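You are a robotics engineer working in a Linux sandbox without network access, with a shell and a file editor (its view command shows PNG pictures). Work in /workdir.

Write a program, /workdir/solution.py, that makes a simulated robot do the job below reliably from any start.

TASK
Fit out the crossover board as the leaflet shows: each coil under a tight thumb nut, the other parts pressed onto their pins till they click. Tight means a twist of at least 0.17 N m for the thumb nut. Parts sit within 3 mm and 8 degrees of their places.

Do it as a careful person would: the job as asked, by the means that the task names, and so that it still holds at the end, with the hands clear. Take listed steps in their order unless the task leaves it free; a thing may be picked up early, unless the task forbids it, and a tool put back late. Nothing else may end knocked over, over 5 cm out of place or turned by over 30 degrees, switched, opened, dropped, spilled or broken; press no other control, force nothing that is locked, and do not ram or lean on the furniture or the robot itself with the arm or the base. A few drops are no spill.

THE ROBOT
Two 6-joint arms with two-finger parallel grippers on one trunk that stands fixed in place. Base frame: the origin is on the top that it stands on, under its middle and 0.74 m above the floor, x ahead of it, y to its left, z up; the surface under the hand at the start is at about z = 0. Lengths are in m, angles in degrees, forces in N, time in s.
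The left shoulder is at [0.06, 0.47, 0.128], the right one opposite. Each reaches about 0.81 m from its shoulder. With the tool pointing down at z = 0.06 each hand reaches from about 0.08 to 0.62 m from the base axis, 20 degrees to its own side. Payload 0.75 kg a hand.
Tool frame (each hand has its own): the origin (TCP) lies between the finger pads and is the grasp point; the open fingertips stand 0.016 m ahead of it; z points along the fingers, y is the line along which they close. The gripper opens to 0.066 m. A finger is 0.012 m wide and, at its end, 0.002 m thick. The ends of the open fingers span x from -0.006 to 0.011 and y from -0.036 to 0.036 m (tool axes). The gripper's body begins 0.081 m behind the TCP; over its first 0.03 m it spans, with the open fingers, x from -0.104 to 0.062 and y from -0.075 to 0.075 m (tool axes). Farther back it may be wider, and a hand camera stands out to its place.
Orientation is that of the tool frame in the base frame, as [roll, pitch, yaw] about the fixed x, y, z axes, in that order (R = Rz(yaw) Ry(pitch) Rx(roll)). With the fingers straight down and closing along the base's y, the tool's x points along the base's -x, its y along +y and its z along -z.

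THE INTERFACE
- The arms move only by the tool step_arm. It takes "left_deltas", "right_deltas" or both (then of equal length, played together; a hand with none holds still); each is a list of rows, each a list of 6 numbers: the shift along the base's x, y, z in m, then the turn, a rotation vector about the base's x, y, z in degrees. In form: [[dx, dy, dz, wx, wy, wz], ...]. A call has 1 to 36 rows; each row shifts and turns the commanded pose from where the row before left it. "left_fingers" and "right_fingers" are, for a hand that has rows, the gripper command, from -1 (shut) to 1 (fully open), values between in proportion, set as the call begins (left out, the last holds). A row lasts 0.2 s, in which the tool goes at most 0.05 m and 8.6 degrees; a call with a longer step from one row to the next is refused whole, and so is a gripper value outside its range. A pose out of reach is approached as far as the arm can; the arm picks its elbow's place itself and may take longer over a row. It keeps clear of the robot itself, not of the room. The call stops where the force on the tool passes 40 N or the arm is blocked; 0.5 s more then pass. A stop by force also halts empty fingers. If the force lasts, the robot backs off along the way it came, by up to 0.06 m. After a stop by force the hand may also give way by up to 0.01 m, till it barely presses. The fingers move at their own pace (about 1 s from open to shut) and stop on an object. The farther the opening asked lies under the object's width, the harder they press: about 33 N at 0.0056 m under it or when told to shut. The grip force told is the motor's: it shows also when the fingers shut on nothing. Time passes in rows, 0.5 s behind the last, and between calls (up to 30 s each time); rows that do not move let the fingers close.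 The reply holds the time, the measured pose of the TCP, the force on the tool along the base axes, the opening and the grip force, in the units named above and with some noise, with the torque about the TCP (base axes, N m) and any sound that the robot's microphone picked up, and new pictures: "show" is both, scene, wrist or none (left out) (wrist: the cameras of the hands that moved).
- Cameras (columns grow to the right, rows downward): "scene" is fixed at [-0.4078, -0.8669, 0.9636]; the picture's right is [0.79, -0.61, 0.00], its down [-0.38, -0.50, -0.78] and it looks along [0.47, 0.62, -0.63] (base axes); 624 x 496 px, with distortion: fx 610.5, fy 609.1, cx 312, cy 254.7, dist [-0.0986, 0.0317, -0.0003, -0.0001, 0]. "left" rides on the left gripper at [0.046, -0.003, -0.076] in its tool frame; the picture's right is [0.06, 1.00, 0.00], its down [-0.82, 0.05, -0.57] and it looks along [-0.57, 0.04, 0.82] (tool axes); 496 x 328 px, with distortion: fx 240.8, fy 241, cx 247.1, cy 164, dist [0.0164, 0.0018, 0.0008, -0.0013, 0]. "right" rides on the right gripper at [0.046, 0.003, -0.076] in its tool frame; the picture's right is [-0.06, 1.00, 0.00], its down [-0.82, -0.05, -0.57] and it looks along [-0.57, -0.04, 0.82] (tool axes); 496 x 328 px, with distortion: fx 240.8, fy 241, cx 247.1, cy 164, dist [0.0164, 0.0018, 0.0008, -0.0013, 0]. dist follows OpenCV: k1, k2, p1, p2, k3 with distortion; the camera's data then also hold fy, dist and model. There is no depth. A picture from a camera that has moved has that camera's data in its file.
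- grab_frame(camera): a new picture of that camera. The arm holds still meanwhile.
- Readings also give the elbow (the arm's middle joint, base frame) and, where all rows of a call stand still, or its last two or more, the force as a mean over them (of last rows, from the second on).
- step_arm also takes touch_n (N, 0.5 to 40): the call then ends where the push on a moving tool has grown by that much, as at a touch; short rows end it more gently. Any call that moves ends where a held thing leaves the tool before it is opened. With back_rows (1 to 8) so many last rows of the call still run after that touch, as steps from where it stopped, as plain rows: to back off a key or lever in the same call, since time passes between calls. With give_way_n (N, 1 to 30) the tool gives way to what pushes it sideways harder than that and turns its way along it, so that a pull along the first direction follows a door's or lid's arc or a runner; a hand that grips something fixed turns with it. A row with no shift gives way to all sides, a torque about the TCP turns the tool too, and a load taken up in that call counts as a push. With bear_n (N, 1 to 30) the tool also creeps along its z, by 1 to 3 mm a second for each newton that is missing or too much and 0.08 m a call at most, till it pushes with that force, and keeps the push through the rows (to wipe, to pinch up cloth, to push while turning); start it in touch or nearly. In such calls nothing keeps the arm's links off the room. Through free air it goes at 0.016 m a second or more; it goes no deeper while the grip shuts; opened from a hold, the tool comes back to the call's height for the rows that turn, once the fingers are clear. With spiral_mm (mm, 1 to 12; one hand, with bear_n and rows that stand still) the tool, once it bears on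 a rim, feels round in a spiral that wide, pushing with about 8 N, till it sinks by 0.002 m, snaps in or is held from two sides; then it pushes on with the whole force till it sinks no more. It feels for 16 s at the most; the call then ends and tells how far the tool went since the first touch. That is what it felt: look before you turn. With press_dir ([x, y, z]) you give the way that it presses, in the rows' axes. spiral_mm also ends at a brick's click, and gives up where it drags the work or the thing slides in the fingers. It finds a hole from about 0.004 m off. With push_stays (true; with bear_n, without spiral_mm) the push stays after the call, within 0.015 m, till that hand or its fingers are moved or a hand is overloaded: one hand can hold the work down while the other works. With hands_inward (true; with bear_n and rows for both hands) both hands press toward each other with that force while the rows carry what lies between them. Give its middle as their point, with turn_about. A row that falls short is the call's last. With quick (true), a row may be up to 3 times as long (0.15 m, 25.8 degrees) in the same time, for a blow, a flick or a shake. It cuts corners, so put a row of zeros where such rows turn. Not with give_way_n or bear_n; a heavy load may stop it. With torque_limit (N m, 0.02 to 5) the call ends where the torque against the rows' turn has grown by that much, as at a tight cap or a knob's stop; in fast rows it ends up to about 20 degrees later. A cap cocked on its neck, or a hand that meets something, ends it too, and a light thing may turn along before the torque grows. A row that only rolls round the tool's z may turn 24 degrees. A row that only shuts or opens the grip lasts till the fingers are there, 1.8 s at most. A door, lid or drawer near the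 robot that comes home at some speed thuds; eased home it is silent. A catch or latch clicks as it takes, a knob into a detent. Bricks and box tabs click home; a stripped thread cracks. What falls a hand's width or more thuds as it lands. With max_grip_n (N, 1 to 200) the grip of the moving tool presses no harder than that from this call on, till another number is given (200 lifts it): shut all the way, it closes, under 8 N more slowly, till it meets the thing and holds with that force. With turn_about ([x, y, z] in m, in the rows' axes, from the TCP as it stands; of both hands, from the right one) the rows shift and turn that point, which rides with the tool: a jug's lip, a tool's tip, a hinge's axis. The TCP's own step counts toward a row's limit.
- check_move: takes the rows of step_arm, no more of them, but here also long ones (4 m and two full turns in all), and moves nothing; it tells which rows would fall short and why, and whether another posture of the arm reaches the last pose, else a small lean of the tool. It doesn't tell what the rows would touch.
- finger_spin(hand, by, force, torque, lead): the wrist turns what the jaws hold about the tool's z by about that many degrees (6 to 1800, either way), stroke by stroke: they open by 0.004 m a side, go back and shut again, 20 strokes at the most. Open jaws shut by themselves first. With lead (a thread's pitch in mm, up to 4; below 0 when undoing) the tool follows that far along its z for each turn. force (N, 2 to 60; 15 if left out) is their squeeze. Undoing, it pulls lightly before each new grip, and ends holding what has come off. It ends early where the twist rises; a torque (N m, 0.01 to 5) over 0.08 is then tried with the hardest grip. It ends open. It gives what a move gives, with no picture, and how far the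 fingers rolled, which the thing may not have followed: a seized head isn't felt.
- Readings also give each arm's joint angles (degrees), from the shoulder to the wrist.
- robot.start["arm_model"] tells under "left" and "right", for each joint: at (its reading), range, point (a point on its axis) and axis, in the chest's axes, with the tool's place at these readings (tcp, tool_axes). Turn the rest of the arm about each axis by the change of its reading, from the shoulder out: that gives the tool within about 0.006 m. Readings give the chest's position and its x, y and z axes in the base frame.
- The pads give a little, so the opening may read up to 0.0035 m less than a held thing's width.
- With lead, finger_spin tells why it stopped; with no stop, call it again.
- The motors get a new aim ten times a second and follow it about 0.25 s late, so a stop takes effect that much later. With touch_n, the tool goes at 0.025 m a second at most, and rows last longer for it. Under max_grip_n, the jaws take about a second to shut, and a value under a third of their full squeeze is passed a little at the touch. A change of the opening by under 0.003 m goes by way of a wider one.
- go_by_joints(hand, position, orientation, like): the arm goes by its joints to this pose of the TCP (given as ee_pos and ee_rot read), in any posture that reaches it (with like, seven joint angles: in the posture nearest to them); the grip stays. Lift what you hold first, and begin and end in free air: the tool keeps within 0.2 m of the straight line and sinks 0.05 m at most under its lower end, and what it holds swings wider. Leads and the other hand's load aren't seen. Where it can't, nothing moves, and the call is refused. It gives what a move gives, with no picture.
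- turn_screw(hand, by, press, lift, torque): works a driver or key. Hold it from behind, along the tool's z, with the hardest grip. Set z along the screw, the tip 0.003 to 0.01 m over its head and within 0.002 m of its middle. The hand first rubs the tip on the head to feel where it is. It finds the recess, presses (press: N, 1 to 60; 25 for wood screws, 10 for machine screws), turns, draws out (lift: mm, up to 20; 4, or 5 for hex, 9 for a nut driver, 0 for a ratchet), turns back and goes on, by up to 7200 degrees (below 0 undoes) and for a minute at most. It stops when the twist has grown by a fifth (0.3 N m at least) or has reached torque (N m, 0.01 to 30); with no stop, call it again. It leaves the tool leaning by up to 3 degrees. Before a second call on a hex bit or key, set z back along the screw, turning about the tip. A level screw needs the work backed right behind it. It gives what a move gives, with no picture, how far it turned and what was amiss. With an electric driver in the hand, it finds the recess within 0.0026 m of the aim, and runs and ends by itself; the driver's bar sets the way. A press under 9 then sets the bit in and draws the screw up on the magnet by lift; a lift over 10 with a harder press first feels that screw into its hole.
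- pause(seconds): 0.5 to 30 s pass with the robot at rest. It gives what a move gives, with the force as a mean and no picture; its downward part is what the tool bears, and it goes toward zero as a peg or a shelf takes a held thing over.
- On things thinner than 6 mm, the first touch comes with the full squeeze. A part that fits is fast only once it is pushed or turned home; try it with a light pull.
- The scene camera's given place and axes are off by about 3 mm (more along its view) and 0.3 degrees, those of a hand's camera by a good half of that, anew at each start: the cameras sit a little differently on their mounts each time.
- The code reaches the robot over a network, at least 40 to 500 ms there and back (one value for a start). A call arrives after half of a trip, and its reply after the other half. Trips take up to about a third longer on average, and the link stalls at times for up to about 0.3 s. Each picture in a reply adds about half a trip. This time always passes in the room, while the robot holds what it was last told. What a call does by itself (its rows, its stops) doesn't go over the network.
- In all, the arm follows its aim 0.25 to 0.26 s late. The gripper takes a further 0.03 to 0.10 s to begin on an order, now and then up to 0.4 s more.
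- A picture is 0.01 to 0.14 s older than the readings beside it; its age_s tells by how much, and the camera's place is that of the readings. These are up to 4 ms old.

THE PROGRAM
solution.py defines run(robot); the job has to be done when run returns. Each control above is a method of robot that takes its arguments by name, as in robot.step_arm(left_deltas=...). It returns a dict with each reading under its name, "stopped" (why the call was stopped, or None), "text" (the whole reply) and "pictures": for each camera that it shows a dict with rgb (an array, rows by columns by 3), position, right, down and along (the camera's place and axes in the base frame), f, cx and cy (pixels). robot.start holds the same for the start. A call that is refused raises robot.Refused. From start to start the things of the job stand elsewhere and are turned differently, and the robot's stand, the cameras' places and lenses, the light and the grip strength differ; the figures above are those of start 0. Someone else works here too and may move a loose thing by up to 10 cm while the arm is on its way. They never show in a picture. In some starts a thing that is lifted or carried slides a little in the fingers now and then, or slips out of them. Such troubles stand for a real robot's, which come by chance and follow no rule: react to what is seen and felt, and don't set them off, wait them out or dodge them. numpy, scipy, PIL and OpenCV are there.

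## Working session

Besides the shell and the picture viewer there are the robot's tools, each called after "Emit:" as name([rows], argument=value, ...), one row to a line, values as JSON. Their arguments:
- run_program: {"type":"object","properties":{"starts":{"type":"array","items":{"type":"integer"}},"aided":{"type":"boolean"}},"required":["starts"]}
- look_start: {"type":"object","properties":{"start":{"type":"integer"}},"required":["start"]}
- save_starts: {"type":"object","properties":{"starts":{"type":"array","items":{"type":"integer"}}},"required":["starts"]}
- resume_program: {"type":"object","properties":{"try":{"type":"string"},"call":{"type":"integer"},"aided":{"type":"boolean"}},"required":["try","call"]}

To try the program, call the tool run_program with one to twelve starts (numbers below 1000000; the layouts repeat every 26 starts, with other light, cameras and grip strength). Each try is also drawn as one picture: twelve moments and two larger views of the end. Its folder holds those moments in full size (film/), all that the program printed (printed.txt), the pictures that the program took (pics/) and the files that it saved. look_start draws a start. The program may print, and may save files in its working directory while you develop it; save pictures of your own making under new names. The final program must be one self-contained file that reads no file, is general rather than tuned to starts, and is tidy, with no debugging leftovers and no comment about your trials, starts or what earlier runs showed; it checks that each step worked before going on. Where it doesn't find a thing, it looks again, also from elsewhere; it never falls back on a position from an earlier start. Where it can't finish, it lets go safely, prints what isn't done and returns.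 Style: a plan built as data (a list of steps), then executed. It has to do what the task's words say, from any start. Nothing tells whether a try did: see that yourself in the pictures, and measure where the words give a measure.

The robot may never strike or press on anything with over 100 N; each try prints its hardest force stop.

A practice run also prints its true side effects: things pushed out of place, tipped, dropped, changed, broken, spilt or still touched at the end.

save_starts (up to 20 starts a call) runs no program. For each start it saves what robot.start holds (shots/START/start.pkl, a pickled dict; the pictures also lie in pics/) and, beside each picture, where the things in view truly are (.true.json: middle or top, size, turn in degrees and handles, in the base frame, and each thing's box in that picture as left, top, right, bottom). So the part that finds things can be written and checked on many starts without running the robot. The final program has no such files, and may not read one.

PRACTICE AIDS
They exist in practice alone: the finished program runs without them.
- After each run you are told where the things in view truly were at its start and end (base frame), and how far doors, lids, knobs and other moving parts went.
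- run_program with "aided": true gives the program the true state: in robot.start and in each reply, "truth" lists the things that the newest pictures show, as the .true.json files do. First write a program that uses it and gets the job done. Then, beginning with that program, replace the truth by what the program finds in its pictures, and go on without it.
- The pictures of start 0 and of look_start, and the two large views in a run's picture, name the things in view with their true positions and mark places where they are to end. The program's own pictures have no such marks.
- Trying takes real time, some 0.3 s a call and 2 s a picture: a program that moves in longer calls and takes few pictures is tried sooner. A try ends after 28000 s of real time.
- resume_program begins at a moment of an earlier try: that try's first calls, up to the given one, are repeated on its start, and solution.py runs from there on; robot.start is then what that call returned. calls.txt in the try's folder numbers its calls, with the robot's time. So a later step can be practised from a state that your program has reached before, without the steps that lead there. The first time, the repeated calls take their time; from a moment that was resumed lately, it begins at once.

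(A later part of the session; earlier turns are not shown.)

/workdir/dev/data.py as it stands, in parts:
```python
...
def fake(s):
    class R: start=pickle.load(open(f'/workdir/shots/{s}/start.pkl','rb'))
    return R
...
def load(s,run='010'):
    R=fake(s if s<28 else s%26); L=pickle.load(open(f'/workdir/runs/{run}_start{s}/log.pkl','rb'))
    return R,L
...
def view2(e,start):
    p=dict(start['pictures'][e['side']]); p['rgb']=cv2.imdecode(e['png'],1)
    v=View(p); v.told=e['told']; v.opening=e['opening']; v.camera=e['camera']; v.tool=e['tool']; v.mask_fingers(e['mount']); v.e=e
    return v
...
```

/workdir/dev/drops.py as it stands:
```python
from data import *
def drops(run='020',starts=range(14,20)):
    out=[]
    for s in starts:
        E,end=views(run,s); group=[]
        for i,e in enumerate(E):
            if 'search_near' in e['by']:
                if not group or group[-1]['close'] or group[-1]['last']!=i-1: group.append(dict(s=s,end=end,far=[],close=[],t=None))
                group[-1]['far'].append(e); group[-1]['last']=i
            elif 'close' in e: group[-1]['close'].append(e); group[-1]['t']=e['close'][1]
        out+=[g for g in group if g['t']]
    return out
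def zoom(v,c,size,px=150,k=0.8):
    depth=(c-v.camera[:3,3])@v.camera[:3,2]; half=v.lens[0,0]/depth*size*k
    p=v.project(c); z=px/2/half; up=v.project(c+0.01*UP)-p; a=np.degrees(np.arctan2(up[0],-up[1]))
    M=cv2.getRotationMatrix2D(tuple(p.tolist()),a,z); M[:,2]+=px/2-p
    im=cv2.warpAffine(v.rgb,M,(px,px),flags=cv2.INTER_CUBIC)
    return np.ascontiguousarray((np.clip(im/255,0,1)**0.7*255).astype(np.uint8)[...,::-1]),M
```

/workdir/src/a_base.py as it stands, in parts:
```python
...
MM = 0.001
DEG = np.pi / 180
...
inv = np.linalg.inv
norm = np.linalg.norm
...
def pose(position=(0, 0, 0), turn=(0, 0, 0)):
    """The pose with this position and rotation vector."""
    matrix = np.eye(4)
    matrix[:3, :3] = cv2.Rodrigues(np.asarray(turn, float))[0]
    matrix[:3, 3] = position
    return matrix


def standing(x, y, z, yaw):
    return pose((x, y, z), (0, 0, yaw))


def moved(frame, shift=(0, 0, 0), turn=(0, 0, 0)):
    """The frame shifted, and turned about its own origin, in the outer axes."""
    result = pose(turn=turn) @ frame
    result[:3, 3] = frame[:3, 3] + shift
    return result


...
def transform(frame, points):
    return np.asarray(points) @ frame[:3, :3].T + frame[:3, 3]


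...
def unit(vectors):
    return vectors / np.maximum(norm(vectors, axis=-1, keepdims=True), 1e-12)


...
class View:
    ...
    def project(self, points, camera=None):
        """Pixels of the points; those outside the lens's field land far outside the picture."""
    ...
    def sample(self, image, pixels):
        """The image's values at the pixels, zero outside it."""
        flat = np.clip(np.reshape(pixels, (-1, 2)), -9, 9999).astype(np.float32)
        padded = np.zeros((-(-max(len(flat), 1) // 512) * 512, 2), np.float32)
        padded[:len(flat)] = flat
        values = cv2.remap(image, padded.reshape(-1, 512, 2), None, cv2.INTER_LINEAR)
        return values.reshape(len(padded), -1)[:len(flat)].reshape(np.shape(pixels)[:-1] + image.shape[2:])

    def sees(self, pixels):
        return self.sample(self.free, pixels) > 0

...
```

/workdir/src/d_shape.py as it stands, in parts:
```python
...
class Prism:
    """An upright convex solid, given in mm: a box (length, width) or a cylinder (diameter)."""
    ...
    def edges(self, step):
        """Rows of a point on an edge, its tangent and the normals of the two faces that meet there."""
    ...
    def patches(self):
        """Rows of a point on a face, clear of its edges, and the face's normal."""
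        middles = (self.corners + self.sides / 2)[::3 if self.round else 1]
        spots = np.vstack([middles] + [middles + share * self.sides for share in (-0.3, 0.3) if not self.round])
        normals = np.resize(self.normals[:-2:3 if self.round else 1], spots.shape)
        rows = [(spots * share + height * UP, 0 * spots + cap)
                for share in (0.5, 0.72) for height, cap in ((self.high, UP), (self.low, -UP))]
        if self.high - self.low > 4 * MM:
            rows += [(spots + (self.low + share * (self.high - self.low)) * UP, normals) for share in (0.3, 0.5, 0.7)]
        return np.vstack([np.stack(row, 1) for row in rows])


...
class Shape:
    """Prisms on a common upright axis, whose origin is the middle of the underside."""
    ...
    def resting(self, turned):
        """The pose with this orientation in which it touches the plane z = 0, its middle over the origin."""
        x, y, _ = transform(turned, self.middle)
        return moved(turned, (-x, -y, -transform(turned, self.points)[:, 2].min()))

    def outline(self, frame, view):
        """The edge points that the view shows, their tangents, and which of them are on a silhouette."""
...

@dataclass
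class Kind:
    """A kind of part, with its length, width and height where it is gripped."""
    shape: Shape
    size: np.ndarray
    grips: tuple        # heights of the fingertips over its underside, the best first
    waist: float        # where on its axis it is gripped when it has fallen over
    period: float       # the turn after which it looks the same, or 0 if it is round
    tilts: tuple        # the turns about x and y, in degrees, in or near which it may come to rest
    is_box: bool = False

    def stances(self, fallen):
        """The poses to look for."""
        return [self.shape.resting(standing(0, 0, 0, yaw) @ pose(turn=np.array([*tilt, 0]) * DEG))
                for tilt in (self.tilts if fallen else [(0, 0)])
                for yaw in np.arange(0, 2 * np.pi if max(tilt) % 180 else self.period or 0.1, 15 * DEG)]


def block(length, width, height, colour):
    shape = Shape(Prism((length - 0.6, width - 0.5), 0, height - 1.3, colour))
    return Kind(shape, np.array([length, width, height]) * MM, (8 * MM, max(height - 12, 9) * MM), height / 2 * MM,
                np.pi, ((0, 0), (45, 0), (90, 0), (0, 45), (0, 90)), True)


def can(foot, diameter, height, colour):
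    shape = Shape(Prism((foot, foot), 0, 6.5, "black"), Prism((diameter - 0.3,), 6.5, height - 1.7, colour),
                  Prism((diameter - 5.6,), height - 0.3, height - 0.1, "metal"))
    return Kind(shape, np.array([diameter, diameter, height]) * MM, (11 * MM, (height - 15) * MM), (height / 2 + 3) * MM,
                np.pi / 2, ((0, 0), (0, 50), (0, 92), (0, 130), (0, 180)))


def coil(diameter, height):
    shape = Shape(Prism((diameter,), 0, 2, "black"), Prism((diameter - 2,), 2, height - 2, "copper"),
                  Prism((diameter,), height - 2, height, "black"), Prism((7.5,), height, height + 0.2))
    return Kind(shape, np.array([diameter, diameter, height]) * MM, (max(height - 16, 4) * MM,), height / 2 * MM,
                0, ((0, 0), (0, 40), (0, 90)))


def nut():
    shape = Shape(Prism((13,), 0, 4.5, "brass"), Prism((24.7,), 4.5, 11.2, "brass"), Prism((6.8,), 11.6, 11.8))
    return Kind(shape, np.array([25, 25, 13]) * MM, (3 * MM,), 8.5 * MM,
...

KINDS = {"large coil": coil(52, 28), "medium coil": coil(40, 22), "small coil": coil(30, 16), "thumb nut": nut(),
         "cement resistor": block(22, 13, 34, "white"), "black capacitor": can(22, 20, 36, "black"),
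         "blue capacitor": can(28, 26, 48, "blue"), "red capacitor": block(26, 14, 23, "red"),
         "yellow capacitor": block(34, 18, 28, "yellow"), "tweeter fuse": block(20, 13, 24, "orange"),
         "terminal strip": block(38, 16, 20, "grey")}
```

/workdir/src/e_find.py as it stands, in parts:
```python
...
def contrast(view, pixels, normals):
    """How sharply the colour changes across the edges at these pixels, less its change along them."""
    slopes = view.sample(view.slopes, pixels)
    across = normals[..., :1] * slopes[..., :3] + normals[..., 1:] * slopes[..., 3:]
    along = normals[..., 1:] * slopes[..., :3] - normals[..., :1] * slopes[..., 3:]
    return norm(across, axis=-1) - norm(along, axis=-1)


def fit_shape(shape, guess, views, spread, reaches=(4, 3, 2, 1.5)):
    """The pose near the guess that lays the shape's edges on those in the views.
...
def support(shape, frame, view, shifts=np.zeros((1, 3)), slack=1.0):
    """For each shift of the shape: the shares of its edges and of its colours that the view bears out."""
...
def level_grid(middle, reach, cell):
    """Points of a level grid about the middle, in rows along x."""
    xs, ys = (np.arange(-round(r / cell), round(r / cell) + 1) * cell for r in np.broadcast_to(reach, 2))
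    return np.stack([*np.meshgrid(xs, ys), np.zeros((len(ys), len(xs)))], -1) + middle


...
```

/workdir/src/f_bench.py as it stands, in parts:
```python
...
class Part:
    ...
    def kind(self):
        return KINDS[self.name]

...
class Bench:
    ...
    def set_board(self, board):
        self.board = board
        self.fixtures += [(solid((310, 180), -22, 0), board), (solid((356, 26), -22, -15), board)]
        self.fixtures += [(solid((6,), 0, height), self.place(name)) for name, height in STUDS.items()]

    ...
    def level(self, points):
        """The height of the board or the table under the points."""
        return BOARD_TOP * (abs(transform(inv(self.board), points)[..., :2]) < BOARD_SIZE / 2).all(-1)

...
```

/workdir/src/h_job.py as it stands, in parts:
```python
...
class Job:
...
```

View /tmp/a.png

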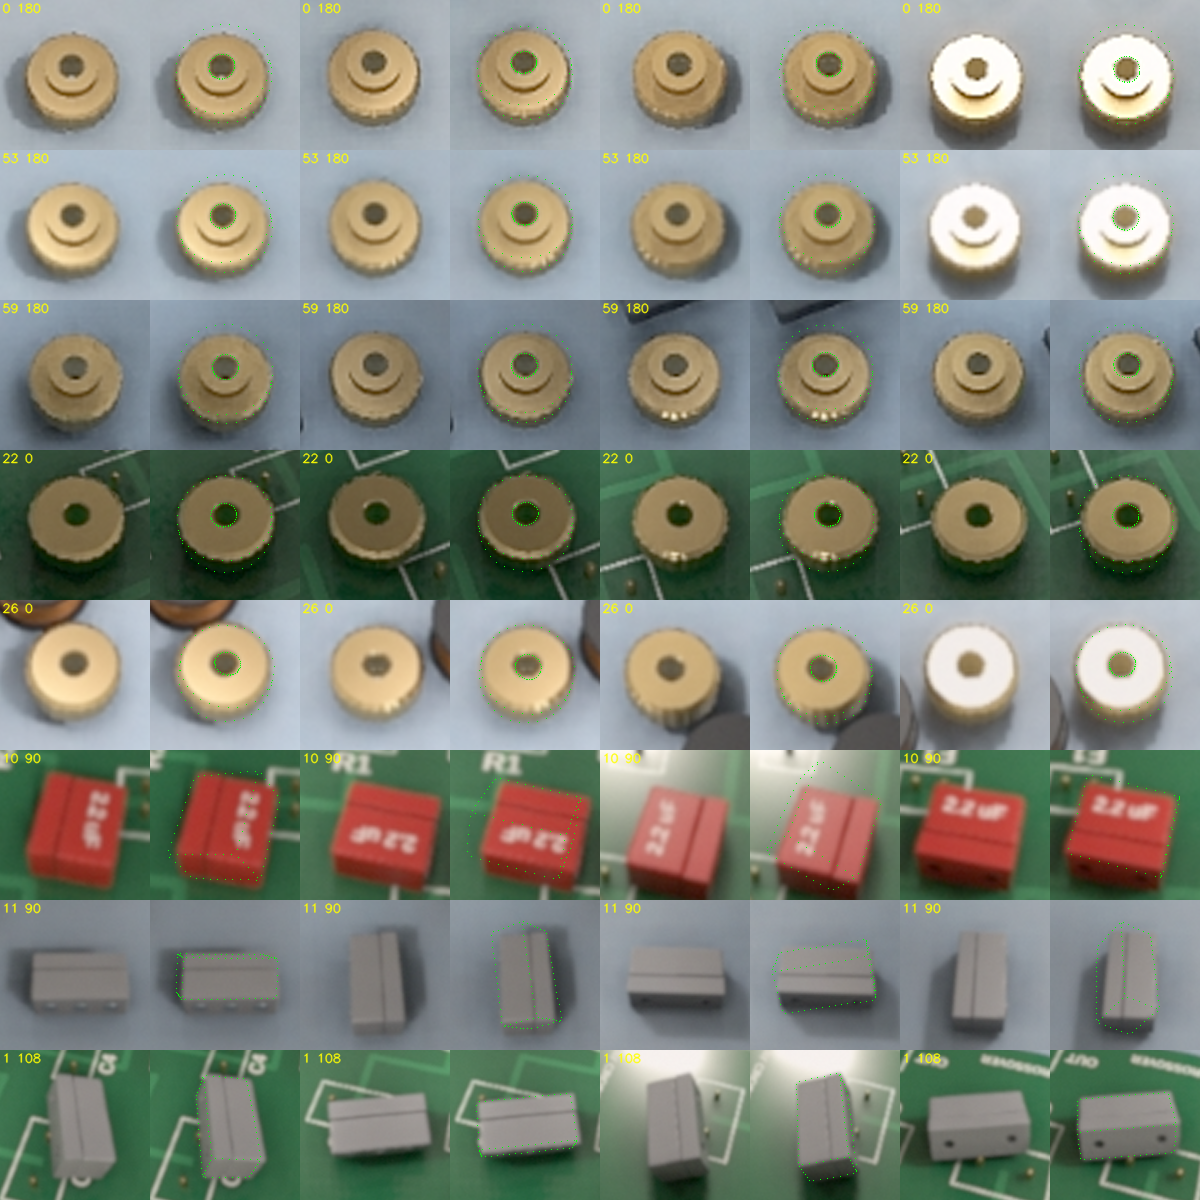

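```bash
cd /workdir/dev; export OMP_NUM_THREADS=1; cat > t_tmp.py <<'E'
from drops import *
G=drops()
for i in (10,11):
    g=G[i]; t=g['t']; kind=KINDS[t['name']]; V=[view2(e,g['end']['start']) for e in g['close']]; shape=kind.shape
    job=Job(fake(g['s'])); job.bench.set_board(g['end']['B'])
    c=np.array(t['centre']); spot=c*(1,1,0); spot[2]=job.bench.level(spot); print(t,spot)
    shifts = level_grid(0, 12.5 * MM, 2.5 * MM).reshape(-1, 3); st=[]
    for stance in kind.stances(True):
        frame=pose(spot)@stance
        slack = max(1.0, 0.8 * MM * V[0].lens[0, 0] / norm(V[0].camera[:3, 3] - spot))
        e,col=np.mean([support(shape, frame, v, shifts, slack) for v in V[:3]],0); k=(e+col).argmax()
        st.append((e[k],col[k],moved(frame,shifts[k]),shifts[k]))
    st.sort(key=lambda s:-s[0]-s[1])
    spread = np.r_[np.array([4, 4, 3]) * MM, np.array([8] * 3) * DEG]
    for e,col,f,sh in st[:20]:
        f2=fit_shape(shape,f,V,spread,(6,4,3,2,1.5)); e2,c2=np.mean([support(shape,f2,v) for v in V],0)[:,0]
        print('%.2f %.2f'%(e,col),f[2,:3],sh*1000,'-> %.2f %.2f'%(e2,c2),f2[2,:3],(transform(f2,shape.middle)-c)*1000)
E
python3 t_tmp.py
```

```text
{'name': 'red capacitor', 'centre': [0.319, -0.095, 0.029], 'size': [0.026, 0.014, 0.023], 'yaw': -95.0, 'tilt': 90, 'foot_top_z': [0.022, 0.036]} [ 0.32 -0.1   0.02]
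0.72 0.87 [0.   0.71 0.71] [-2.5 -2.5  0. ] -> 0.76 0.73 [-0.02  0.84  0.54] [-2.75 -0.76  5.65]
0.74 0.85 [0.   0.71 0.71] [-2.5 -2.5  0. ] -> 0.78 0.69 [0.02 0.87 0.49] [-2.97 -0.87  5.45]
0.63 0.93 [0. 1. 0.] [-2.5  0.   0. ] -> 0.71 0.68 [-0.02  1.    0.07] [-2.11  0.13 -0.43]
0.63 0.93 [0. 1. 0.] [-2.5  0.   0. ] -> 0.71 0.68 [ 0.02  1.   -0.07] [-2.1   0.13 -0.43]
0.69 0.85 [0.   0.71 0.71] [-2.5 -2.5  0. ] -> 0.75 0.76 [0.06 0.8  0.6 ] [-3.57 -1.58  5.66]
0.78 0.76 [0.   0.71 0.71] [-2.5 -2.5  0. ] -> 0.83 0.83 [0.19 0.77 0.61] [-2.69 -0.89  4.04]
0.61 0.92 [0. 1. 0.] [ 0.  -2.5  0. ] -> 0.82 0.53 [-0.01  1.   -0.1 ] [-0.42 -0.98 -1.18]
0.61 0.92 [0. 1. 0.] [ 0.  -2.5  0. ] -> 0.82 0.53 [0.01 1.   0.1 ] [-0.42 -0.98 -1.18]
0.61 0.90 [0.   0.71 0.71] [-2.5 -2.5  0. ] -> 0.72 0.84 [0.09 0.78 0.62] [-2.88 -3.32  4.82]
0.87 0.63 [0. 1. 0.] [ 0.  -2.5  0. ] -> 0.94 0.40 [-0.    1.    0.01] [-1.76 -0.68 -1.09]
0.87 0.63 [0. 1. 0.] [ 0.  -2.5  0. ] -> 0.94 0.40 [ 0.    1.   -0.01] [-1.76 -0.68 -1.09]
0.75 0.75 [0.   0.71 0.71] [-2.5  0.   0. ] -> 0.78 0.73 [-0.02  0.84  0.53] [-2.82 -0.72  5.4 ]
0.69 0.80 [0.   0.71 0.71] [-5.  -2.5  0. ] -> 0.74 0.78 [0.03 0.78 0.62] [-3.52 -2.52  5.02]
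0.75 0.71 [0.   0.71 0.71] [-2.5 -2.5  0. ] -> 0.72 0.73 [-0.1   0.74  0.67] [-2.96 -1.82  6.7 ]
0.69 0.77 [0.   0.71 0.71] [-2.5 -2.5  0. ] -> 0.77 0.67 [-0.01  0.86  0.52] [-3.15 -0.64  5.23]
0.69 0.76 [-1.  0.  0.] [-5.  -2.5  0. ] -> 0.65 0.67 [-1.   -0.04 -0.01] [-4.65 -4.39  4.45]
0.69 0.76 [-1.  0.  0.] [-5.  -2.5  0. ] -> 0.65 0.67 [-1.    0.04  0.01] [-4.65 -4.4   4.45]
0.62 0.83 [-1.  0.  0.] [-2.5  0.   0. ] -> 0.58 0.64 [-1.    0.07 -0.05] [-2.9   1.11  2.93]
0.62 0.83 [-1.  0.  0.] [-2.5  0.   0. ] -> 0.58 0.64 [-1.   -0.07  0.05] [-2.9   1.11  2.93]
0.64 0.80 [-1.  0.  0.] [-5.  -2.5  0. ] -> 0.67 0.72 [-1.    0.08 -0.01] [-4.92 -4.38  4.01]
{'name': 'terminal strip', 'centre': [0.464, -0.298, 0.008], 'size': [0.038, 0.016, 0.02], 'yaw': -25.0, 'tilt': 90, 'foot_top_z': [0.0, 0.016]} [ 0.46 -0.3   0.  ]
0.64 0.98 [0.   0.71 0.71] [-2.5  0.   0. ] -> 0.64 0.96 [0.03 0.68 0.73] [-3.15 -0.21  2.74]
0.65 0.97 [0. 0. 1.] [-2.5  0.   0. ] -> 0.61 0.96 [-0.02 -0.28  0.96] [-2.68  0.72  2.55]
0.65 0.96 [0.   0.71 0.71] [-5.  -2.5  0. ] -> 0.68 0.95 [-0.05  0.59  0.81] [-4.16 -2.43  3.27]
0.64 0.95 [0. 0. 1.] [-2.5  0.   0. ] -> 0.61 0.94 [-0.07  0.06  1.  ] [-2.76 -0.81  0.68]
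0.63 0.94 [0.   0.71 0.71] [-2.5 -2.5  0. ] -> 0.68 0.93 [-0.2   0.57  0.8 ] [-2.54 -2.48  4.67]
0.64 0.93 [0.   0.71 0.71] [-2.5 -2.5  0. ] -> 0.64 0.85 [0.11 0.84 0.53] [-2.86 -2.02  4.18]
0.55 0.93 [0. 0. 1.] [-2.5  0.   0. ] -> 0.55 0.94 [-0.02  0.    1.  ] [-3.09 -0.03 -0.08]
0.49 0.97 [0.   0.71 0.71] [0. 0. 0.] -> 0.56 0.90 [0.06 0.82 0.57] [ 0.79 -1.25  3.74]
0.68 0.78 [0. 1. 0.] [ 0.  -2.5  0. ] -> 0.76 0.66 [-0.04  1.   -0.03] [-2.33 -1.56 -2.25]
0.68 0.78 [0. 1. 0.] [ 0.  -2.5  0. ] -> 0.76 0.66 [0.04 1.   0.03] [-2.33 -1.56 -2.25]
0.65 0.78 [0. 1. 0.] [-2.5  0.   0. ] -> 0.76 0.67 [0.03 1.   0.03] [-2.47 -1.46 -2.15]
0.65 0.78 [0. 1. 0.] [-2.5  0.   0. ] -> 0.76 0.67 [-0.03  1.   -0.03] [-2.47 -1.46 -2.15]
0.50 0.93 [0. 0. 1.] [-2.5 -2.5  0. ] -> 0.59 0.93 [ 0.08 -0.05  1.  ] [-2.87 -1.9   1.08]
0.46 0.94 [0.   0.71 0.71] [-2.5  0.   0. ] -> 0.60 0.87 [0.07 0.74 0.67] [-3.12 -1.35  3.28]
0.50 0.89 [0.   0.71 0.71] [-2.5  0.   0. ] -> 0.55 0.80 [0.05 0.61 0.79] [-3.82  1.06  5.13]
0.51 0.87 [0.   0.71 0.71] [-2.5 -5.   0. ] -> 0.56 0.90 [-0.14  0.67  0.73] [-2.42 -4.99  3.68]
0.38 0.98 [0. 1. 0.] [-2.5 -2.5  0. ] -> 0.33 0.92 [-0.08  0.99 -0.08] [-4.49 -2.43  1.46]
0.38 0.98 [0. 1. 0.] [-2.5 -2.5  0. ] -> 0.33 0.92 [0.08 0.99 0.08] [-4.49 -2.43  1.46]
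0.51 0.82 [0. 1. 0.] [-2.5 -2.5  0. ] -> 0.60 0.78 [-0.02  1.   -0.05] [-2.97 -2.39  0.9 ]
0.51 0.82 [0. 1. 0.] [-2.5 -2.5  0. ] -> 0.60 0.78 [0.02 1.   0.05] [-2.97 -2.39  0.9 ]
```

```bash
cd /workdir/dev; export OMP_NUM_THREADS=1; cat > t_tmp.py <<'E'
from drops import *
G=drops(); F={**pickle.load(open('/tmp/fall0.pkl','rb')),**pickle.load(open('/tmp/fall1.pkl','rb'))}
rows=[]
for pair in ((8,5),(15,16),(17,51),(56,4),(36,55),(54,60),(34,38),(14,61)):
  row=[]
  for i in pair:
    g=G[i]; t=g['t']; kind=KINDS[t['name']]; V=[view2(e,g['end']['start']) for e in g['close']]
    for v in V[:4]:
        im,M=zoom(v,transform(F[i],kind.shape.middle),kind.size.max(),px=170,k=0.7)
        pts,_,rim=kind.shape.outline(F[i],v)
        for q in v.project(transform(F[i],pts))@M[:,:2].T+M[:,2]: cv2.circle(im,tuple(np.round(q).astype(int).tolist()),0,(0,255,0),-1)
        cv2.putText(im,f"{i} {t['tilt']}",(2,12),0,0.4,(0,255,255),1,cv2.LINE_AA)
        row+=[im]
  rows.append(np.hstack(row))
cv2.imwrite('/tmp/a.png',np.vstack(rows))
E
python3 t_tmp.py
```

```text
(no output)
```

View /tmp/a.png

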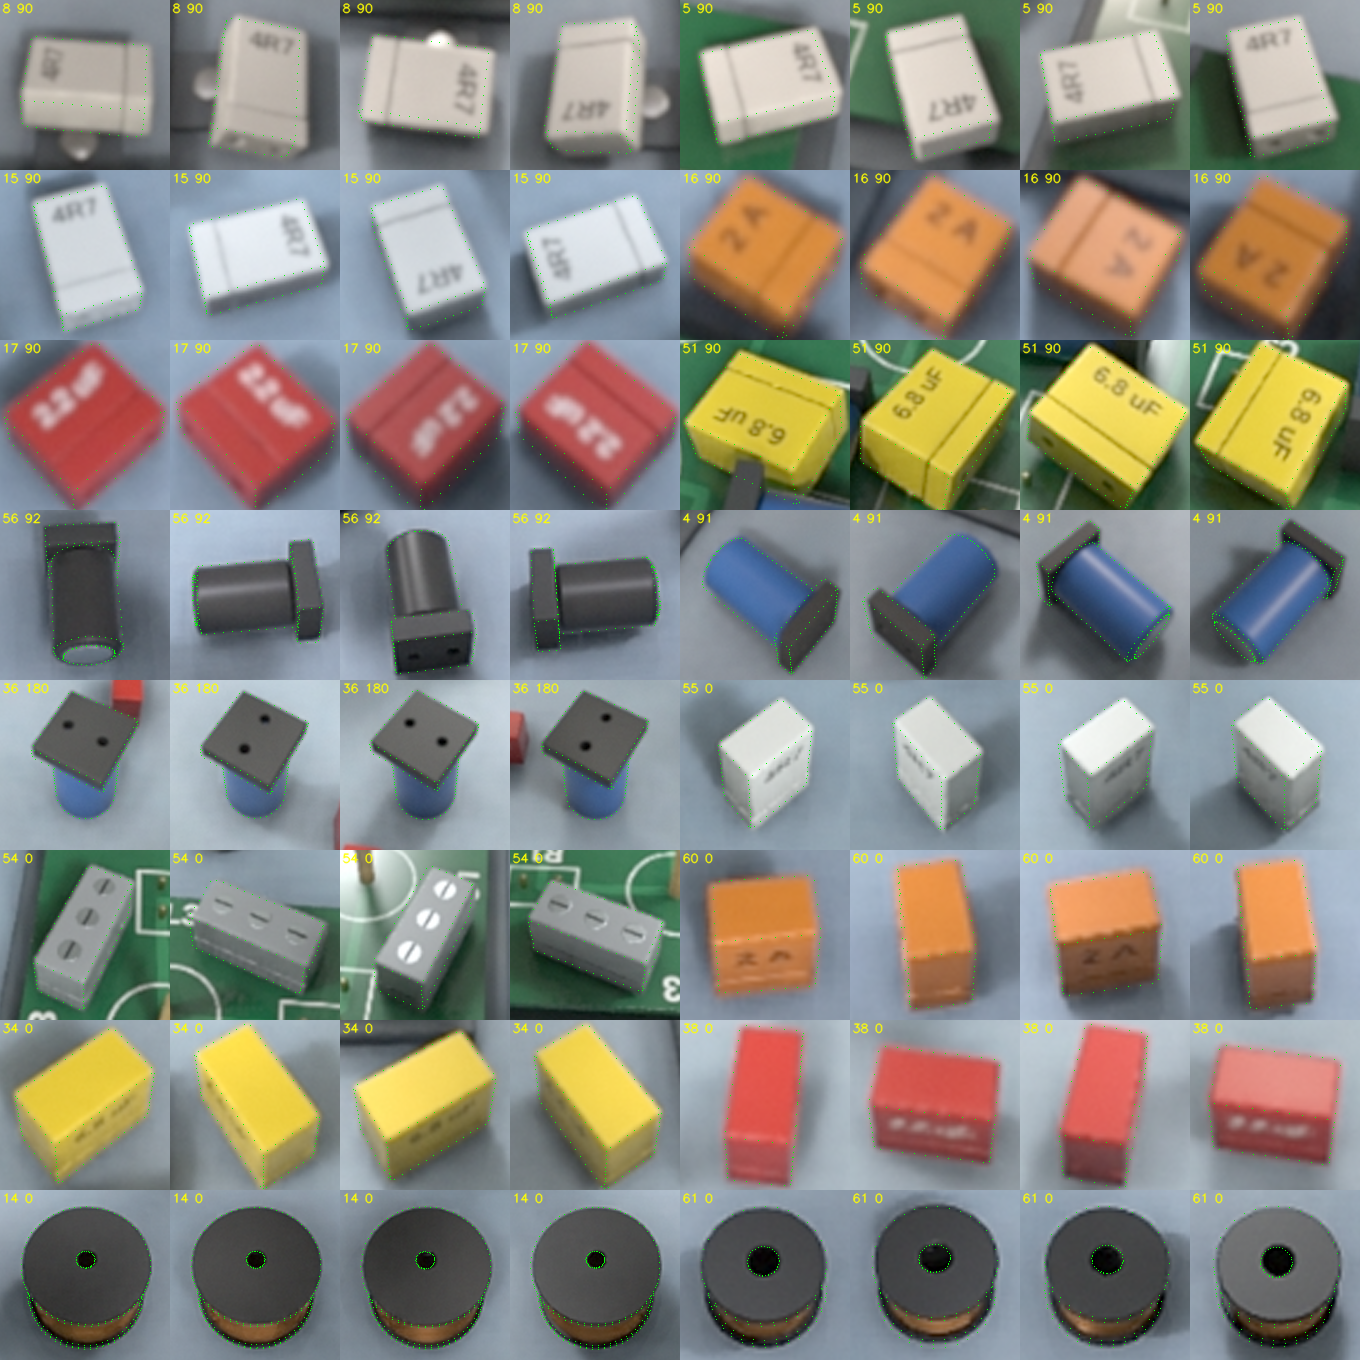

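```bash
cd /workdir; export OMP_NUM_THREADS=1; python3 - <<'E'
import re
p='src/d_shape.py'; s=open(p).read()
s=s.replace("for share in (0.3, 0.5, 0.7)]","for share in (0.17, 0.45, 0.85)]")
old=s[s.index("@dataclass\nclass Kind:"):s.index("KINDS = {")]
new='''@dataclass
class Kind:
    """A kind of part, with its length, width and height where it is gripped."""
    shape: Shape
    size: np.ndarray
    grips: tuple        # heights of the fingertips over its underside, the best first
    waist: float        # where on its axis it is gripped when it has fallen over
    period: float       # the turn after which it looks the same, or 0 if it is round
    rests: tuple        # the turns about x and y, in degrees, in which it can rest
    marks: np.ndarray = None    # rows of a point, a tangent and a normal, on a line that only its lower end has
    is_box: bool = False

    def stances(self, tilt):
        """Its poses on a level face with this tilt."""
        return [self.shape.resting(standing(0, 0, 0, yaw) @ pose(turn=np.array([*tilt, 0]) * DEG))
                for yaw in np.arange(0, 2 * np.pi if max(tilt) % 180 else self.period or 0.1, 15 * DEG)]


def block(length, width, height, colour):
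    size = (length - 0.6, width - 0.5)
    seam = Prism(size, 7, 7).edges(2 * MM)
    return Kind(Shape(Prism(size, 0, height - 1.3, colour)), np.array([length, width, height]) * MM,
                (8 * MM, max(height - 12, 9) * MM), height / 2 * MM, np.pi,
                ((0, 0), (90, 0), (0, 90), (180, 0)), seam[seam[:, 3, 2] > 0, :3], True)


def can(foot, diameter, height, colour):
    shape = Shape(Prism((foot, foot), 0, 6.5, "black"), Prism((diameter - 0.3,), 6.5, height - 1.7, colour),
                  Prism((diameter - 5.6,), height - 0.3, height - 0.1, "metal"))
    return Kind(shape, np.array([diameter, diameter, height]) * MM, (11 * MM, (height - 15) * MM), (height / 2 + 3) * MM,
                np.pi / 2, ((0, 0), (0, 92), (0, 180)))


def coil(diameter, height):
    shape = Shape(Prism((diameter,), 0, 2, "black"), Prism((diameter - 2,), 2, height - 2, "copper"),
                  Prism((diameter,), height - 2, height, "black"), Prism((7.5,), height, height + 0.2))
    return Kind(shape, np.array([diameter, diameter, height]) * MM, (max(height - 16, 4) * MM,), height / 2 * MM,
                0, ((0, 0), (0, 90)))


def nut():
    collar = Prism((13,), 0, 4.5, "brass")
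    shape = Shape(collar, Prism((24.7,), 4.5, 11.2, "brass"), Prism((6.8,), 11.6, 11.8))
    rim = collar.edges(2 * MM)
    return Kind(shape, np.array([25, 25, 13]) * MM, (3 * MM,), 8.5 * MM,
                0, ((0, 0), (0, 90), (0, 180)), rim[rim[:, 3, 2] < 0][:, [0, 1, 3]])


'''
s=s.replace(old,new); open(p,'w').write(s)
E
cd dev; cat > t_tmp.py <<'E'
from drops import *
G=drops(); F={**pickle.load(open('/tmp/fall0.pkl','rb')),**pickle.load(open('/tmp/fall1.pkl','rb'))}
def marked(marks, frame, view):
    points, tangents, faces = np.moveaxis(marks @ frame[:3,:3].T, 1, 0)
    points = points+frame[:3,3]
    pixels, normals = view.normals(points, tangents)
    facing = (faces * unit(view.camera[:3,3] - points)).sum(1) > 0.4
    strength = np.max([contrast(view, pixels + d*normals, normals) for d in (-2,-1,0,1,2)], 0)
    seen=facing*view.sees(pixels)
    return [(np.clip(strength/c,0,1)*seen).sum()/max(seen.sum(),1) for c in (0.05,0.025)]+[seen.mean()]
spread = np.r_[np.array([4, 4, 3]) * MM, np.array([4,4,8]) * DEG]
for i,g in sorted(enumerate(G),key=lambda x:x[1]['t']['name']):
    t=g['t']; kind=KINDS[t['name']]
    if kind.marks is None: continue
    V=[view2(e,g['end']['start']) for e in g['close']]; sh=kind.shape
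    f=F[i]; m=pose(sh.middle); o=''
    for fl in (f,f@m@pose(turn=(np.pi,0,0))@inv(m)):
        fl=fit_shape(sh,fl,V,spread); e,c=np.mean([support(sh,fl,v) for v in V],0)[:,0]
        o+=' | %3.0f e%.2f c%.2f '%(np.degrees(np.arccos(fl[2,2])),e,c)+str(np.mean([marked(kind.marks,fl,v) for v in V],0))
    print(i,t['name'],len(V),t['tilt'],o)
E
python3 t_tmp.py
```

```text
5 cement resistor 4 90  |  91 e0.94 c0.79 [0.43 0.46 0.41] |  89 e0.94 c0.79 [0.75 0.78 0.41]
8 cement resistor 4 90  |  90 e0.89 c0.93 [0.45 0.48 0.37] |  90 e0.89 c0.93 [0.74 0.81 0.37]
15 cement resistor 4 90  |  90 e0.95 c0.89 [0.73 0.77 0.35] |  90 e0.95 c0.89 [0.53 0.58 0.34]
19 cement resistor 4 0  |   0 e0.92 c0.96 [0. 0. 0.] | 180 e0.92 c0.95 [0. 0. 0.]
23 cement resistor 4 0  |   2 e0.91 c0.98 [0. 0. 0.] | 178 e0.91 c0.98 [0.21 0.22 0.06]
30 cement resistor 2 0  |   1 e0.97 c1.00 [0. 0. 0.] | 179 e0.97 c1.00 [0. 0. 0.]
33 cement resistor 4 0  |   1 e0.86 c1.00 [0. 0. 0.] | 179 e0.86 c1.00 [0. 0. 0.]
43 cement resistor 4 0  |   0 e0.86 c1.00 [0. 0. 0.] | 180 e0.86 c1.00 [0. 0. 0.]
46 cement resistor 4 0  |   1 e0.93 c0.91 [0. 0. 0.] | 179 e0.93 c0.91 [0. 0. 0.]
55 cement resistor 4 0  |   0 e0.94 c0.99 [0. 0. 0.] | 180 e0.94 c0.99 [0. 0. 0.]
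57 cement resistor 4 0  |   1 e0.95 c0.98 [0. 0. 0.] | 179 e0.95 c0.98 [0. 0. 0.]
10 red capacitor 4 90  |  62 e0.75 c0.78 [0.71 0.79 0.37] | 118 e0.75 c0.78 [0.58 0.67 0.38]
17 red capacitor 4 90  |  89 e0.96 c1.00 [0.65 0.68 0.33] |  91 e0.96 c1.00 [0.69 0.78 0.33]
28 red capacitor 4 0  |   1 e0.96 c1.00 [0.44 0.44 0.16] | 179 e0.96 c0.99 [0.41 0.43 0.16]
38 red capacitor 4 0  |   0 e1.00 c1.00 [0.21 0.21 0.08] | 180 e1.00 c1.00 [0.2  0.21 0.08]
52 red capacitor 4 0  |   1 e0.99 c0.95 [0. 0. 0.] | 179 e0.99 c0.95 [0.2  0.21 0.08]
62 red capacitor 3 0  |   1 e0.98 c1.00 [0. 0. 0.] | 179 e0.98 c1.00 [0. 0. 0.]
1 terminal strip 4 108  | 106 e0.91 c0.86 [0.63 0.74 0.41] |  74 e0.91 c0.86 [0.14 0.26 0.41]
11 terminal strip 4 90  |  37 e0.68 c0.90 [0.69 0.71 0.3 ] | 143 e0.68 c0.90 [0.6  0.68 0.3 ]
20 terminal strip 3 0  |   4 e0.84 c0.91 [0.3  0.3  0.12] | 176 e0.84 c0.90 [0.3  0.3  0.12]
24 terminal strip 4 0  |   1 e0.84 c0.99 [0. 0. 0.] | 179 e0.84 c0.99 [0. 0. 0.]
37 terminal strip 4 0  |   3 e0.80 c0.94 [0. 0. 0.] | 177 e0.80 c0.94 [0. 0. 0.]
41 terminal strip 4 0  |   0 e0.85 c0.94 [0. 0. 0.] | 180 e0.85 c0.93 [0. 0. 0.]
48 terminal strip 4 0  |   0 e0.87 c0.86 [0.24 0.24 0.09] | 180 e0.87 c0.86 [0.44 0.48 0.18]
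54 terminal strip 4 0  |   1 e0.95 c0.89 [0.49 0.5  0.13] | 179 e0.95 c0.89 [0.43 0.47 0.18]
58 terminal strip 4 0  |   2 e0.84 c0.98 [0. 0. 0.] | 178 e0.84 c0.97 [0. 0. 0.]
0 thumb nut 4 180  |  12 e0.97 c0.89 [0. 0. 0.] | 178 e0.87 c0.83 [0.91 0.96 1.  ]
2 thumb nut 2 180  |   5 e0.99 c1.00 [0. 0. 0.] | 178 e0.94 c0.95 [0.93 0.95 1.  ]
21 thumb nut 4 0  |   5 e1.00 c0.91 [0. 0. 0.] | 172 e0.72 c0.90 [0.7  0.81 1.  ]
22 thumb nut 4 0  |   3 e0.98 c0.83 [0. 0. 0.] | 178 e0.61 c0.72 [0.65 0.76 1.  ]
26 thumb nut 4 0  |   7 e0.99 c0.92 [0. 0. 0.] | 170 e0.70 c0.88 [0.82 0.92 1.  ]
29 thumb nut 4 0  |   5 e1.00 c0.90 [0. 0. 0.] | 170 e0.73 c0.90 [0.77 0.88 1.  ]
35 thumb nut 4 0  |   1 e1.00 c0.91 [0. 0. 0.] | 174 e0.74 c0.92 [0.74 0.88 1.  ]
42 thumb nut 4 0  |   4 e1.00 c0.86 [0. 0. 0.] | 175 e0.65 c0.80 [0.77 0.88 1.  ]
50 thumb nut 2 180  |   6 e1.00 c1.00 [0. 0. 0.] | 178 e0.92 c0.95 [0.97 1.   1.  ]
53 thumb nut 4 180  |  12 e0.98 c0.89 [0. 0. 0.] | 178 e0.88 c0.85 [0.94 0.98 1.  ]
59 thumb nut 4 180  |   5 e0.99 c0.99 [0. 0. 0.] | 176 e0.91 c0.92 [0.89 0.95 1.  ]
63 thumb nut 4 0  |   2 e1.00 c0.89 [0. 0. 0.] | 169 e0.77 c0.90 [0.7  0.83 1.  ]
7 tweeter fuse 4 0  |   3 e0.94 c0.95 [0. 0. 0.] | 177 e0.94 c0.95 [0.23 0.24 0.08]
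16 tweeter fuse 4 90  |  90 e0.94 c0.98 [0.68 0.73 0.36] |  90 e0.94 c0.98 [0.37 0.45 0.36]
60 tweeter fuse 4 0  |   0 e0.99 c0.92 [0.57 0.57 0.2 ] | 180 e0.99 c0.92 [0.5  0.56 0.2 ]
34 yellow capacitor 4 0  |   1 e0.97 c1.00 [0. 0. 0.] | 179 e0.97 c1.00 [0. 0. 0.]
51 yellow capacitor 4 90  |  89 e0.97 c0.92 [0.95 0.96 0.37] |  91 e0.97 c0.92 [0.44 0.52 0.37]
65 yellow capacitor 4 0  |   1 e0.98 c1.00 [0. 0. 0.] | 179 e0.98 c0.99 [0. 0. 0.]
```

```bash
cd /workdir/dev; export OMP_NUM_THREADS=1; cat > t_tmp.py <<'E'
from drops import *
G=drops(); F={**pickle.load(open('/tmp/fall0.pkl','rb')),**pickle.load(open('/tmp/fall1.pkl','rb'))}
def marked(marks, frame, view):
    points, tangents, faces = np.moveaxis(marks @ frame[:3,:3].T, 1, 0)
    points = points+frame[:3,3]
    pixels, normals = view.normals(points, tangents)
    seen = ((faces * unit(view.camera[:3,3] - points)).sum(1) > 0.3)&view.sees(pixels)
    if seen.sum()<5: return [0,0,0]
    pixels,normals=pixels[seen],normals[seen]
    off=np.arange(-4,4.1,0.5)
    line=pixels+off[:,None,None]*normals
    c=contrast(view,line,normals)[4:-4]
    L=view.sample(view.tints,line)[...,2]
    val=(L[:-8]+L[8:])/2-L[4:-4]
    return [np.median(c,1).max()*100, np.median(np.minimum(L[:-8],L[8:])-L[4:-4],1).max()*100, abs(np.median(val,1)).max()*100]
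spread = np.r_[np.array([4, 4, 3]) * MM, np.array([4,4,8]) * DEG]
np.set_printoptions(precision=0)
for i,g in sorted(enumerate(G),key=lambda x:x[1]['t']['name']):
    t=g['t']; kind=KINDS[t['name']]
    if kind.marks is None or i in (10,11): continue
    V=[view2(e,g['end']['start']) for e in g['close']]; sh=kind.shape
    f=F[i]; m=pose(sh.middle); o=''
    for fl in (f,f@m@pose(turn=(np.pi,0,0))@inv(m)):
        M=np.array([marked(kind.marks,fl,v) for v in V])
        o+=' | %3.0f '%(np.degrees(np.arccos(fl[2,2])))+' '.join(str(M[:,k]) for k in range(3))
    print(i,t['name'][:8],t['tilt'],o.replace('.',''))
E
python3 t_tmp.py
```

```text
5 cement r 90  |  91 [-1  3 -5  5] [-1  0 -1 -1] [2 2 1 5] |  89 [6 8 6 6] [7 9 6 7] [ 9 10  9  7]
8 cement r 90  |  90 [-3  4  6  1] [-1  2  3 -0] [1 5 7 5] |  90 [3 4 8 5] [6 3 8 1] [8 4 9 5]
15 cement r 90  |  90 [4 4 7 6] [4 5 8 7] [5 5 9 8] |  90 [ 5 -0  3  0] [ 0 -0  2 -0] [3 3 3 2]
19 cement r 0  |   0 [7 5 9 0] [ -2  -6 -10   0] [6 4 2 0] | 180 [10 27 14 14] [ 4 -3  4 -3] [ 8 13  8  7]
23 cement r 0  |   2 [10  6  0  5] [-1 -3  0 -1] [7 7 0 7] | 178 [ 8 27 25 13] [ 4 -4  5 -2] [ 8 14  9  7]
30 cement r 0  |   1 [4 0] [-1  0] [7 0] | 179 [12  5] [10 -2] [11 10]
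33 cement r 0  |   1 [11  0  0  9] [-1  0  0 -8] [7 0 0 2] | 179 [17  0 23 13] [ 8  0  7 -3] [13  0 11 14]
43 cement r 0  |   0 [12  0  0 10] [ -2   0   0 -11] [7 0 0 1] | 180 [15  0 22 12] [ 7  0  8 -3] [10  0 12 13]
46 cement r 0  |   1 [12 11  9 10] [  0   1  -7 -13] [7 8 4 6] | 179 [ 9  3 13  9] [ 8 -2  7 -3] [12  5 10 13]
55 cement r 0  |   0 [12  0  9  0] [ -1   0 -10   0] [11  0  2  0] | 180 [10 28 28 26] [ 7 -3  6 -2] [ 8 16 12 14]
57 cement r 0  |   1 [12 10  8 14] [  2 -11   8  -2] [ 8  2 13  9] | 179 [ 8 12 20  2] [10 -3  7 -2] [12 16 12  3]
17 red capa 90  |  89 [14 14  8 -3] [ -6 -11  -7  -6] [17 11 11 11] |  91 [2 5 5 8] [ 2 -1  8 10] [ 3  6  9 11]
28 red capa 0  |   1 [22  6 15  5] [ 8  6  7 13] [19 16 14 22] | 179 [25  3 14  7] [-2  2  5 -3] [34  3 18  3]
38 red capa 0  |   0 [10 15 13 16] [ 5  9 10  7] [18 18 25 20] | 180 [ 5 15  9 16] [ 3 -1 -3  1] [ 7 18  3 22]
52 red capa 0  |   1 [19 11 13  9] [11 11  1  9] [14 29  8 26] | 179 [19 12 17  8] [ 4 -0 -9 -2] [27  9 17  2]
62 red capa 0  |   1 [ 0  0 24] [ 0  0 17] [ 0  0 26] | 179 [ 0  0 16] [ 0  0 10] [ 0  0 22]
1 terminal 108  | 105 [5 9 3 1] [ 5 10  4  1] [ 6 12  6  1] |  75 [ 2  0 -0  0] [-0 -0 -0 -0] [3 1 0 1]
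20 terminal 0  |   4 [0 5 8] [0 5 6] [ 0 12  8] | 176 [ 0 15  9] [  0  -4 -10] [ 0  7 10]
24 terminal 0  |   1 [4 0 7 0] [ 6  0 -9  0] [9 0 2 0] | 179 [ 6  0 17  0] [-1  0 -8  0] [ 6  0 16  0]
37 terminal 0  |   3 [0 0 8 0] [0 0 5 0] [0 0 8 0] | 177 [ 0  0 14  0] [ 0  0 -7  0] [ 0  0 14  0]
41 terminal 0  |   0 [5 5 4 6] [ 5  9 10 10] [ 6 15 13 21] | 180 [ 7  8 13 10] [-3 -0 -7 -5] [ 4 11 13 13]
48 terminal 0  |   0 [ 8  8 10  7] [ 2  7 10 10] [ 6 10 13 12] | 180 [ 5  4 10  7] [ 0  1 -9 -6] [ 5  5 10  8]
54 terminal 0  |   1 [13 11  5 10] [ -1   1 -10  -9] [10 11  5  4] | 179 [5 4 8 8] [ 0  1 -6 -7] [ 4  5 16  5]
58 terminal 0  |   2 [7 4 9 0] [3 7 7 0] [ 7 11 11  0] | 178 [ 5 16 11  0] [ 2 -7 -7  0] [ 6 16 15  0]
0 thumb nu 180  |  10 [0 0 0 0] [0 0 0 0] [0 0 0 0] | 170 [7 6 8 7] [ 4 -0  4 -0] [18 21 19 11]
2 thumb nu 180  |   4 [0 0] [0 0] [0 0] | 176 [ 8 10] [3 2] [17 17]
21 thumb nu 0  |   8 [0 0 0 0] [0 0 0 0] [0 0 0 0] | 172 [ 4  3  7 27] [ 0 -1 -0 -1] [18 10 22 37]
22 thumb nu 0  |   4 [0 0 0 0] [0 0 0 0] [0 0 0 0] | 176 [2 3 4 2] [-0  0 -1 -1] [12 18 23 12]
26 thumb nu 0  |   9 [0 0 0 0] [0 0 0 0] [0 0 0 0] | 171 [17  6  5 15] [-2 -1 -0 -0] [21 19 14 20]
29 thumb nu 0  |   8 [0 0 0 0] [0 0 0 0] [0 0 0 0] | 172 [ 7  2 11 20] [-0 -1 -0 -1] [20  9 19 24]
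35 thumb nu 0  |   5 [0 0 0 0] [0 0 0 0] [0 0 0 0] | 175 [12  5  6 16] [-1 -2 -0 -1] [15 13 12 19]
42 thumb nu 0  |   8 [0 0 0 0] [0 0 0 0] [0 0 0 0] | 172 [13  3  3 14] [-1 -1 -0 -2] [20  8  9 24]
50 thumb nu 180  |   4 [0 0] [0 0] [0 0] | 176 [ 7 11] [1 2] [17 18]
53 thumb nu 180  |   7 [0 0 0 0] [0 0 0 0] [0 0 0 0] | 173 [6 5 8 5] [ 3  0  4 -0] [20 19 18 15]
59 thumb nu 180  |   3 [0 0 0 0] [0 0 0 0] [0 0 0 0] | 177 [4 5 9 6] [ 1 -0  1 -1] [10 17 17 19]
63 thumb nu 0  |   5 [0 0 0 0] [0 0 0 0] [0 0 0 0] | 175 [ 7  4  9 20] [ 0 -0  0 -0] [18  8 24 34]
7 tweeter  0  |   2 [ 4  6 10  6] [3 7 8 1] [ 4 10 12  7] | 178 [ 6 17 11  9] [ 2 -4 -4 -2] [ 3 10  8  4]
16 tweeter  90  |  89 [ 3  3 11  8] [ 5  4 14 10] [ 7  6 14 11] |  91 [-2 -0  2  2] [-1 -1 -0  0] [1 1 1 2]
60 tweeter  0  |   0 [7 8 9 7] [ 5 12  6  8] [ 8 17  9 13] | 180 [4 5 4 8] [ 1 -1 -0 -2] [4 4 5 6]
34 yellow c 0  |   1 [0 0 9 0] [ 0  0 -2  0] [0 0 5 0] | 179 [ 9  0 17  0] [7 0 2 0] [10  0 12  0]
51 yellow c 90  |  89 [12 15 20 14] [17 23 24 21] [19 26 27 22] |  91 [-1 -1  2 -0] [-1 -3 -0 -0] [2 1 3 0]
65 yellow c 0  |   1 [19 15 11  0] [ 1  7 -2  0] [ 4 14  8  0] | 179 [ 4 12 11  0] [ 3  1 -1  0] [ 5 11  5  0]
```

```bash
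cd /workdir/dev; export OMP_NUM_THREADS=1; sed -i 's/collar = Prism((13,)/collar = Prism((14,)/' ../src/d_shape.py; cat > t_tmp.py <<'E'
from drops import *
G=drops(); F={**pickle.load(open('/tmp/fall0.pkl','rb')),**pickle.load(open('/tmp/fall1.pkl','rb'))}
def marked(marks, frame, view):
    points, tangents, faces = np.moveaxis(marks @ frame[:3,:3].T, 1, 0)
    points = points+frame[:3,3]
    pixels, normals = view.normals(points, tangents)
    seen = ((faces * unit(view.camera[:3,3] - points)).sum(1) > 0.6)&view.sees(pixels)
    if seen.sum()<5: return [0,0,0]
    pixels,normals=pixels[seen],normals[seen]
    off=np.arange(-4,4.1,0.5)
    line=pixels+off[:,None,None]*normals
    L=view.sample(view.tints,line)[...,2]
    val=(np.minimum(L[:-8],L[8:])-L[4:-4]).max(0)
    return [np.median(val)*100, np.percentile(val,70)*100, np.clip(val/0.04,0,1).mean()*100]
np.set_printoptions(precision=0)
for i,g in sorted(enumerate(G),key=lambda x:x[1]['t']['name']):
    t=g['t']; kind=KINDS[t['name']]
    if kind.marks is None or i in (10,11) or (kind.is_box and t['tilt']<10): continue
    V=[view2(e,g['end']['start']) for e in g['close']]; sh=kind.shape
    f=F[i]; m=pose(sh.middle); o=''
    for fl in (f,f@m@pose(turn=(np.pi,0,0))@inv(m)):
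        M=np.array([marked(kind.marks,fl,v) for v in V])
        o+=' | %3.0f '%(np.degrees(np.arccos(fl[2,2])))+' '.join(str(M[:,k]) for k in range(3))
    print(i,t['name'][:8],t['tilt'],o.replace('.',''))
E
python3 t_tmp.py
```

```text
5 cement r 90  |  91 [-0  2  5  2] [1 5 5 7] [30 52 75 50] |  89 [8 9 9 7] [ 8 10  9  7] [100 100 100 100]
8 cement r 90  |  90 [2 6 5 2] [ 5 10  6  7] [55 61 63 49] |  90 [8 4 8 8] [9 4 9 9] [100  76 100 100]
15 cement r 90  |  90 [4 6 8 8] [5 7 9 8] [ 98  99 100 100] |  90 [1 2 2 1] [5 6 5 3] [48 53 56 42]
17 red capa 90  |  89 [-4 -9 -6 -6] [-2 -5 -4 -3] [1 0 2 0] |  91 [ 2 -1  9 10] [ 3 -1 10 11] [55  7 99 98]
1 terminal 108  | 105 [ 6 11  6  1] [ 6 11  6  2] [ 94 100  95  33] |  75 [-0 -0  0 -0] [ 0 -0  0  0] [2 5 4 2]
0 thumb nu 180  |  10 [0 0 0 0] [0 0 0 0] [0 0 0 0] | 170 [4 2 5 0] [25 16 10 22] [79 50 82 41]
2 thumb nu 180  |   4 [0 0] [0 0] [0 0] | 176 [4 4] [17 12] [65 61]
21 thumb nu 0  |   8 [0 0 0 0] [0 0 0 0] [0 0 0 0] | 172 [ 0 -1  0 -0] [ 1  0  1 -0] [10  7 12  0]
22 thumb nu 0  |   4 [0 0 0 0] [0 0 0 0] [0 0 0 0] | 176 [-0  1  0  0] [0 1 1 1] [ 7 20 11  7]
26 thumb nu 0  |   9 [0 0 0 0] [0 0 0 0] [0 0 0 0] | 171 [-1 -0  0 -0] [-1 -0  0 -0] [1 0 6 0]
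29 thumb nu 0  |   8 [0 0 0 0] [0 0 0 0] [0 0 0 0] | 172 [-0  0  0 -0] [ 0  1  0 -0] [ 2 11  8  0]
35 thumb nu 0  |   5 [0 0 0 0] [0 0 0 0] [0 0 0 0] | 175 [-0 -2  0 -1] [-0 -1  0 -1] [4 0 4 0]
42 thumb nu 0  |   8 [0 0 0 0] [0 0 0 0] [0 0 0 0] | 172 [-0 -0  0 -2] [-0 -0  1 -1] [ 1  7 16  0]
50 thumb nu 180  |   4 [0 0] [0 0] [0 0] | 176 [2 5] [13 10] [50 61]
53 thumb nu 180  |   7 [0 0 0 0] [0 0 0 0] [0 0 0 0] | 173 [ 4  2  5 -0] [18 14 13 12] [74 52 87 39]
59 thumb nu 180  |   3 [0 0 0 0] [0 0 0 0] [0 0 0 0] | 177 [3 5 3 5] [13 21 18 20] [66 61 54 57]
63 thumb nu 0  |   5 [0 0 0 0] [0 0 0 0] [0 0 0 0] | 175 [ 0  1  1 -0] [ 1  2  1 -0] [11 27 15  0]
16 tweeter  90  |  89 [ 7  5 14 10] [ 8  6 15 11] [100  96 100  92] |  91 [2 1 1 1] [6 5 3 3] [52 49 43 39]
51 yellow c 90  |  89 [18 26 26 21] [20 27 28 23] [100 100 100 100] |  91 [4 5 5 2] [ 8 11  7  7] [65 69 60 53]
```

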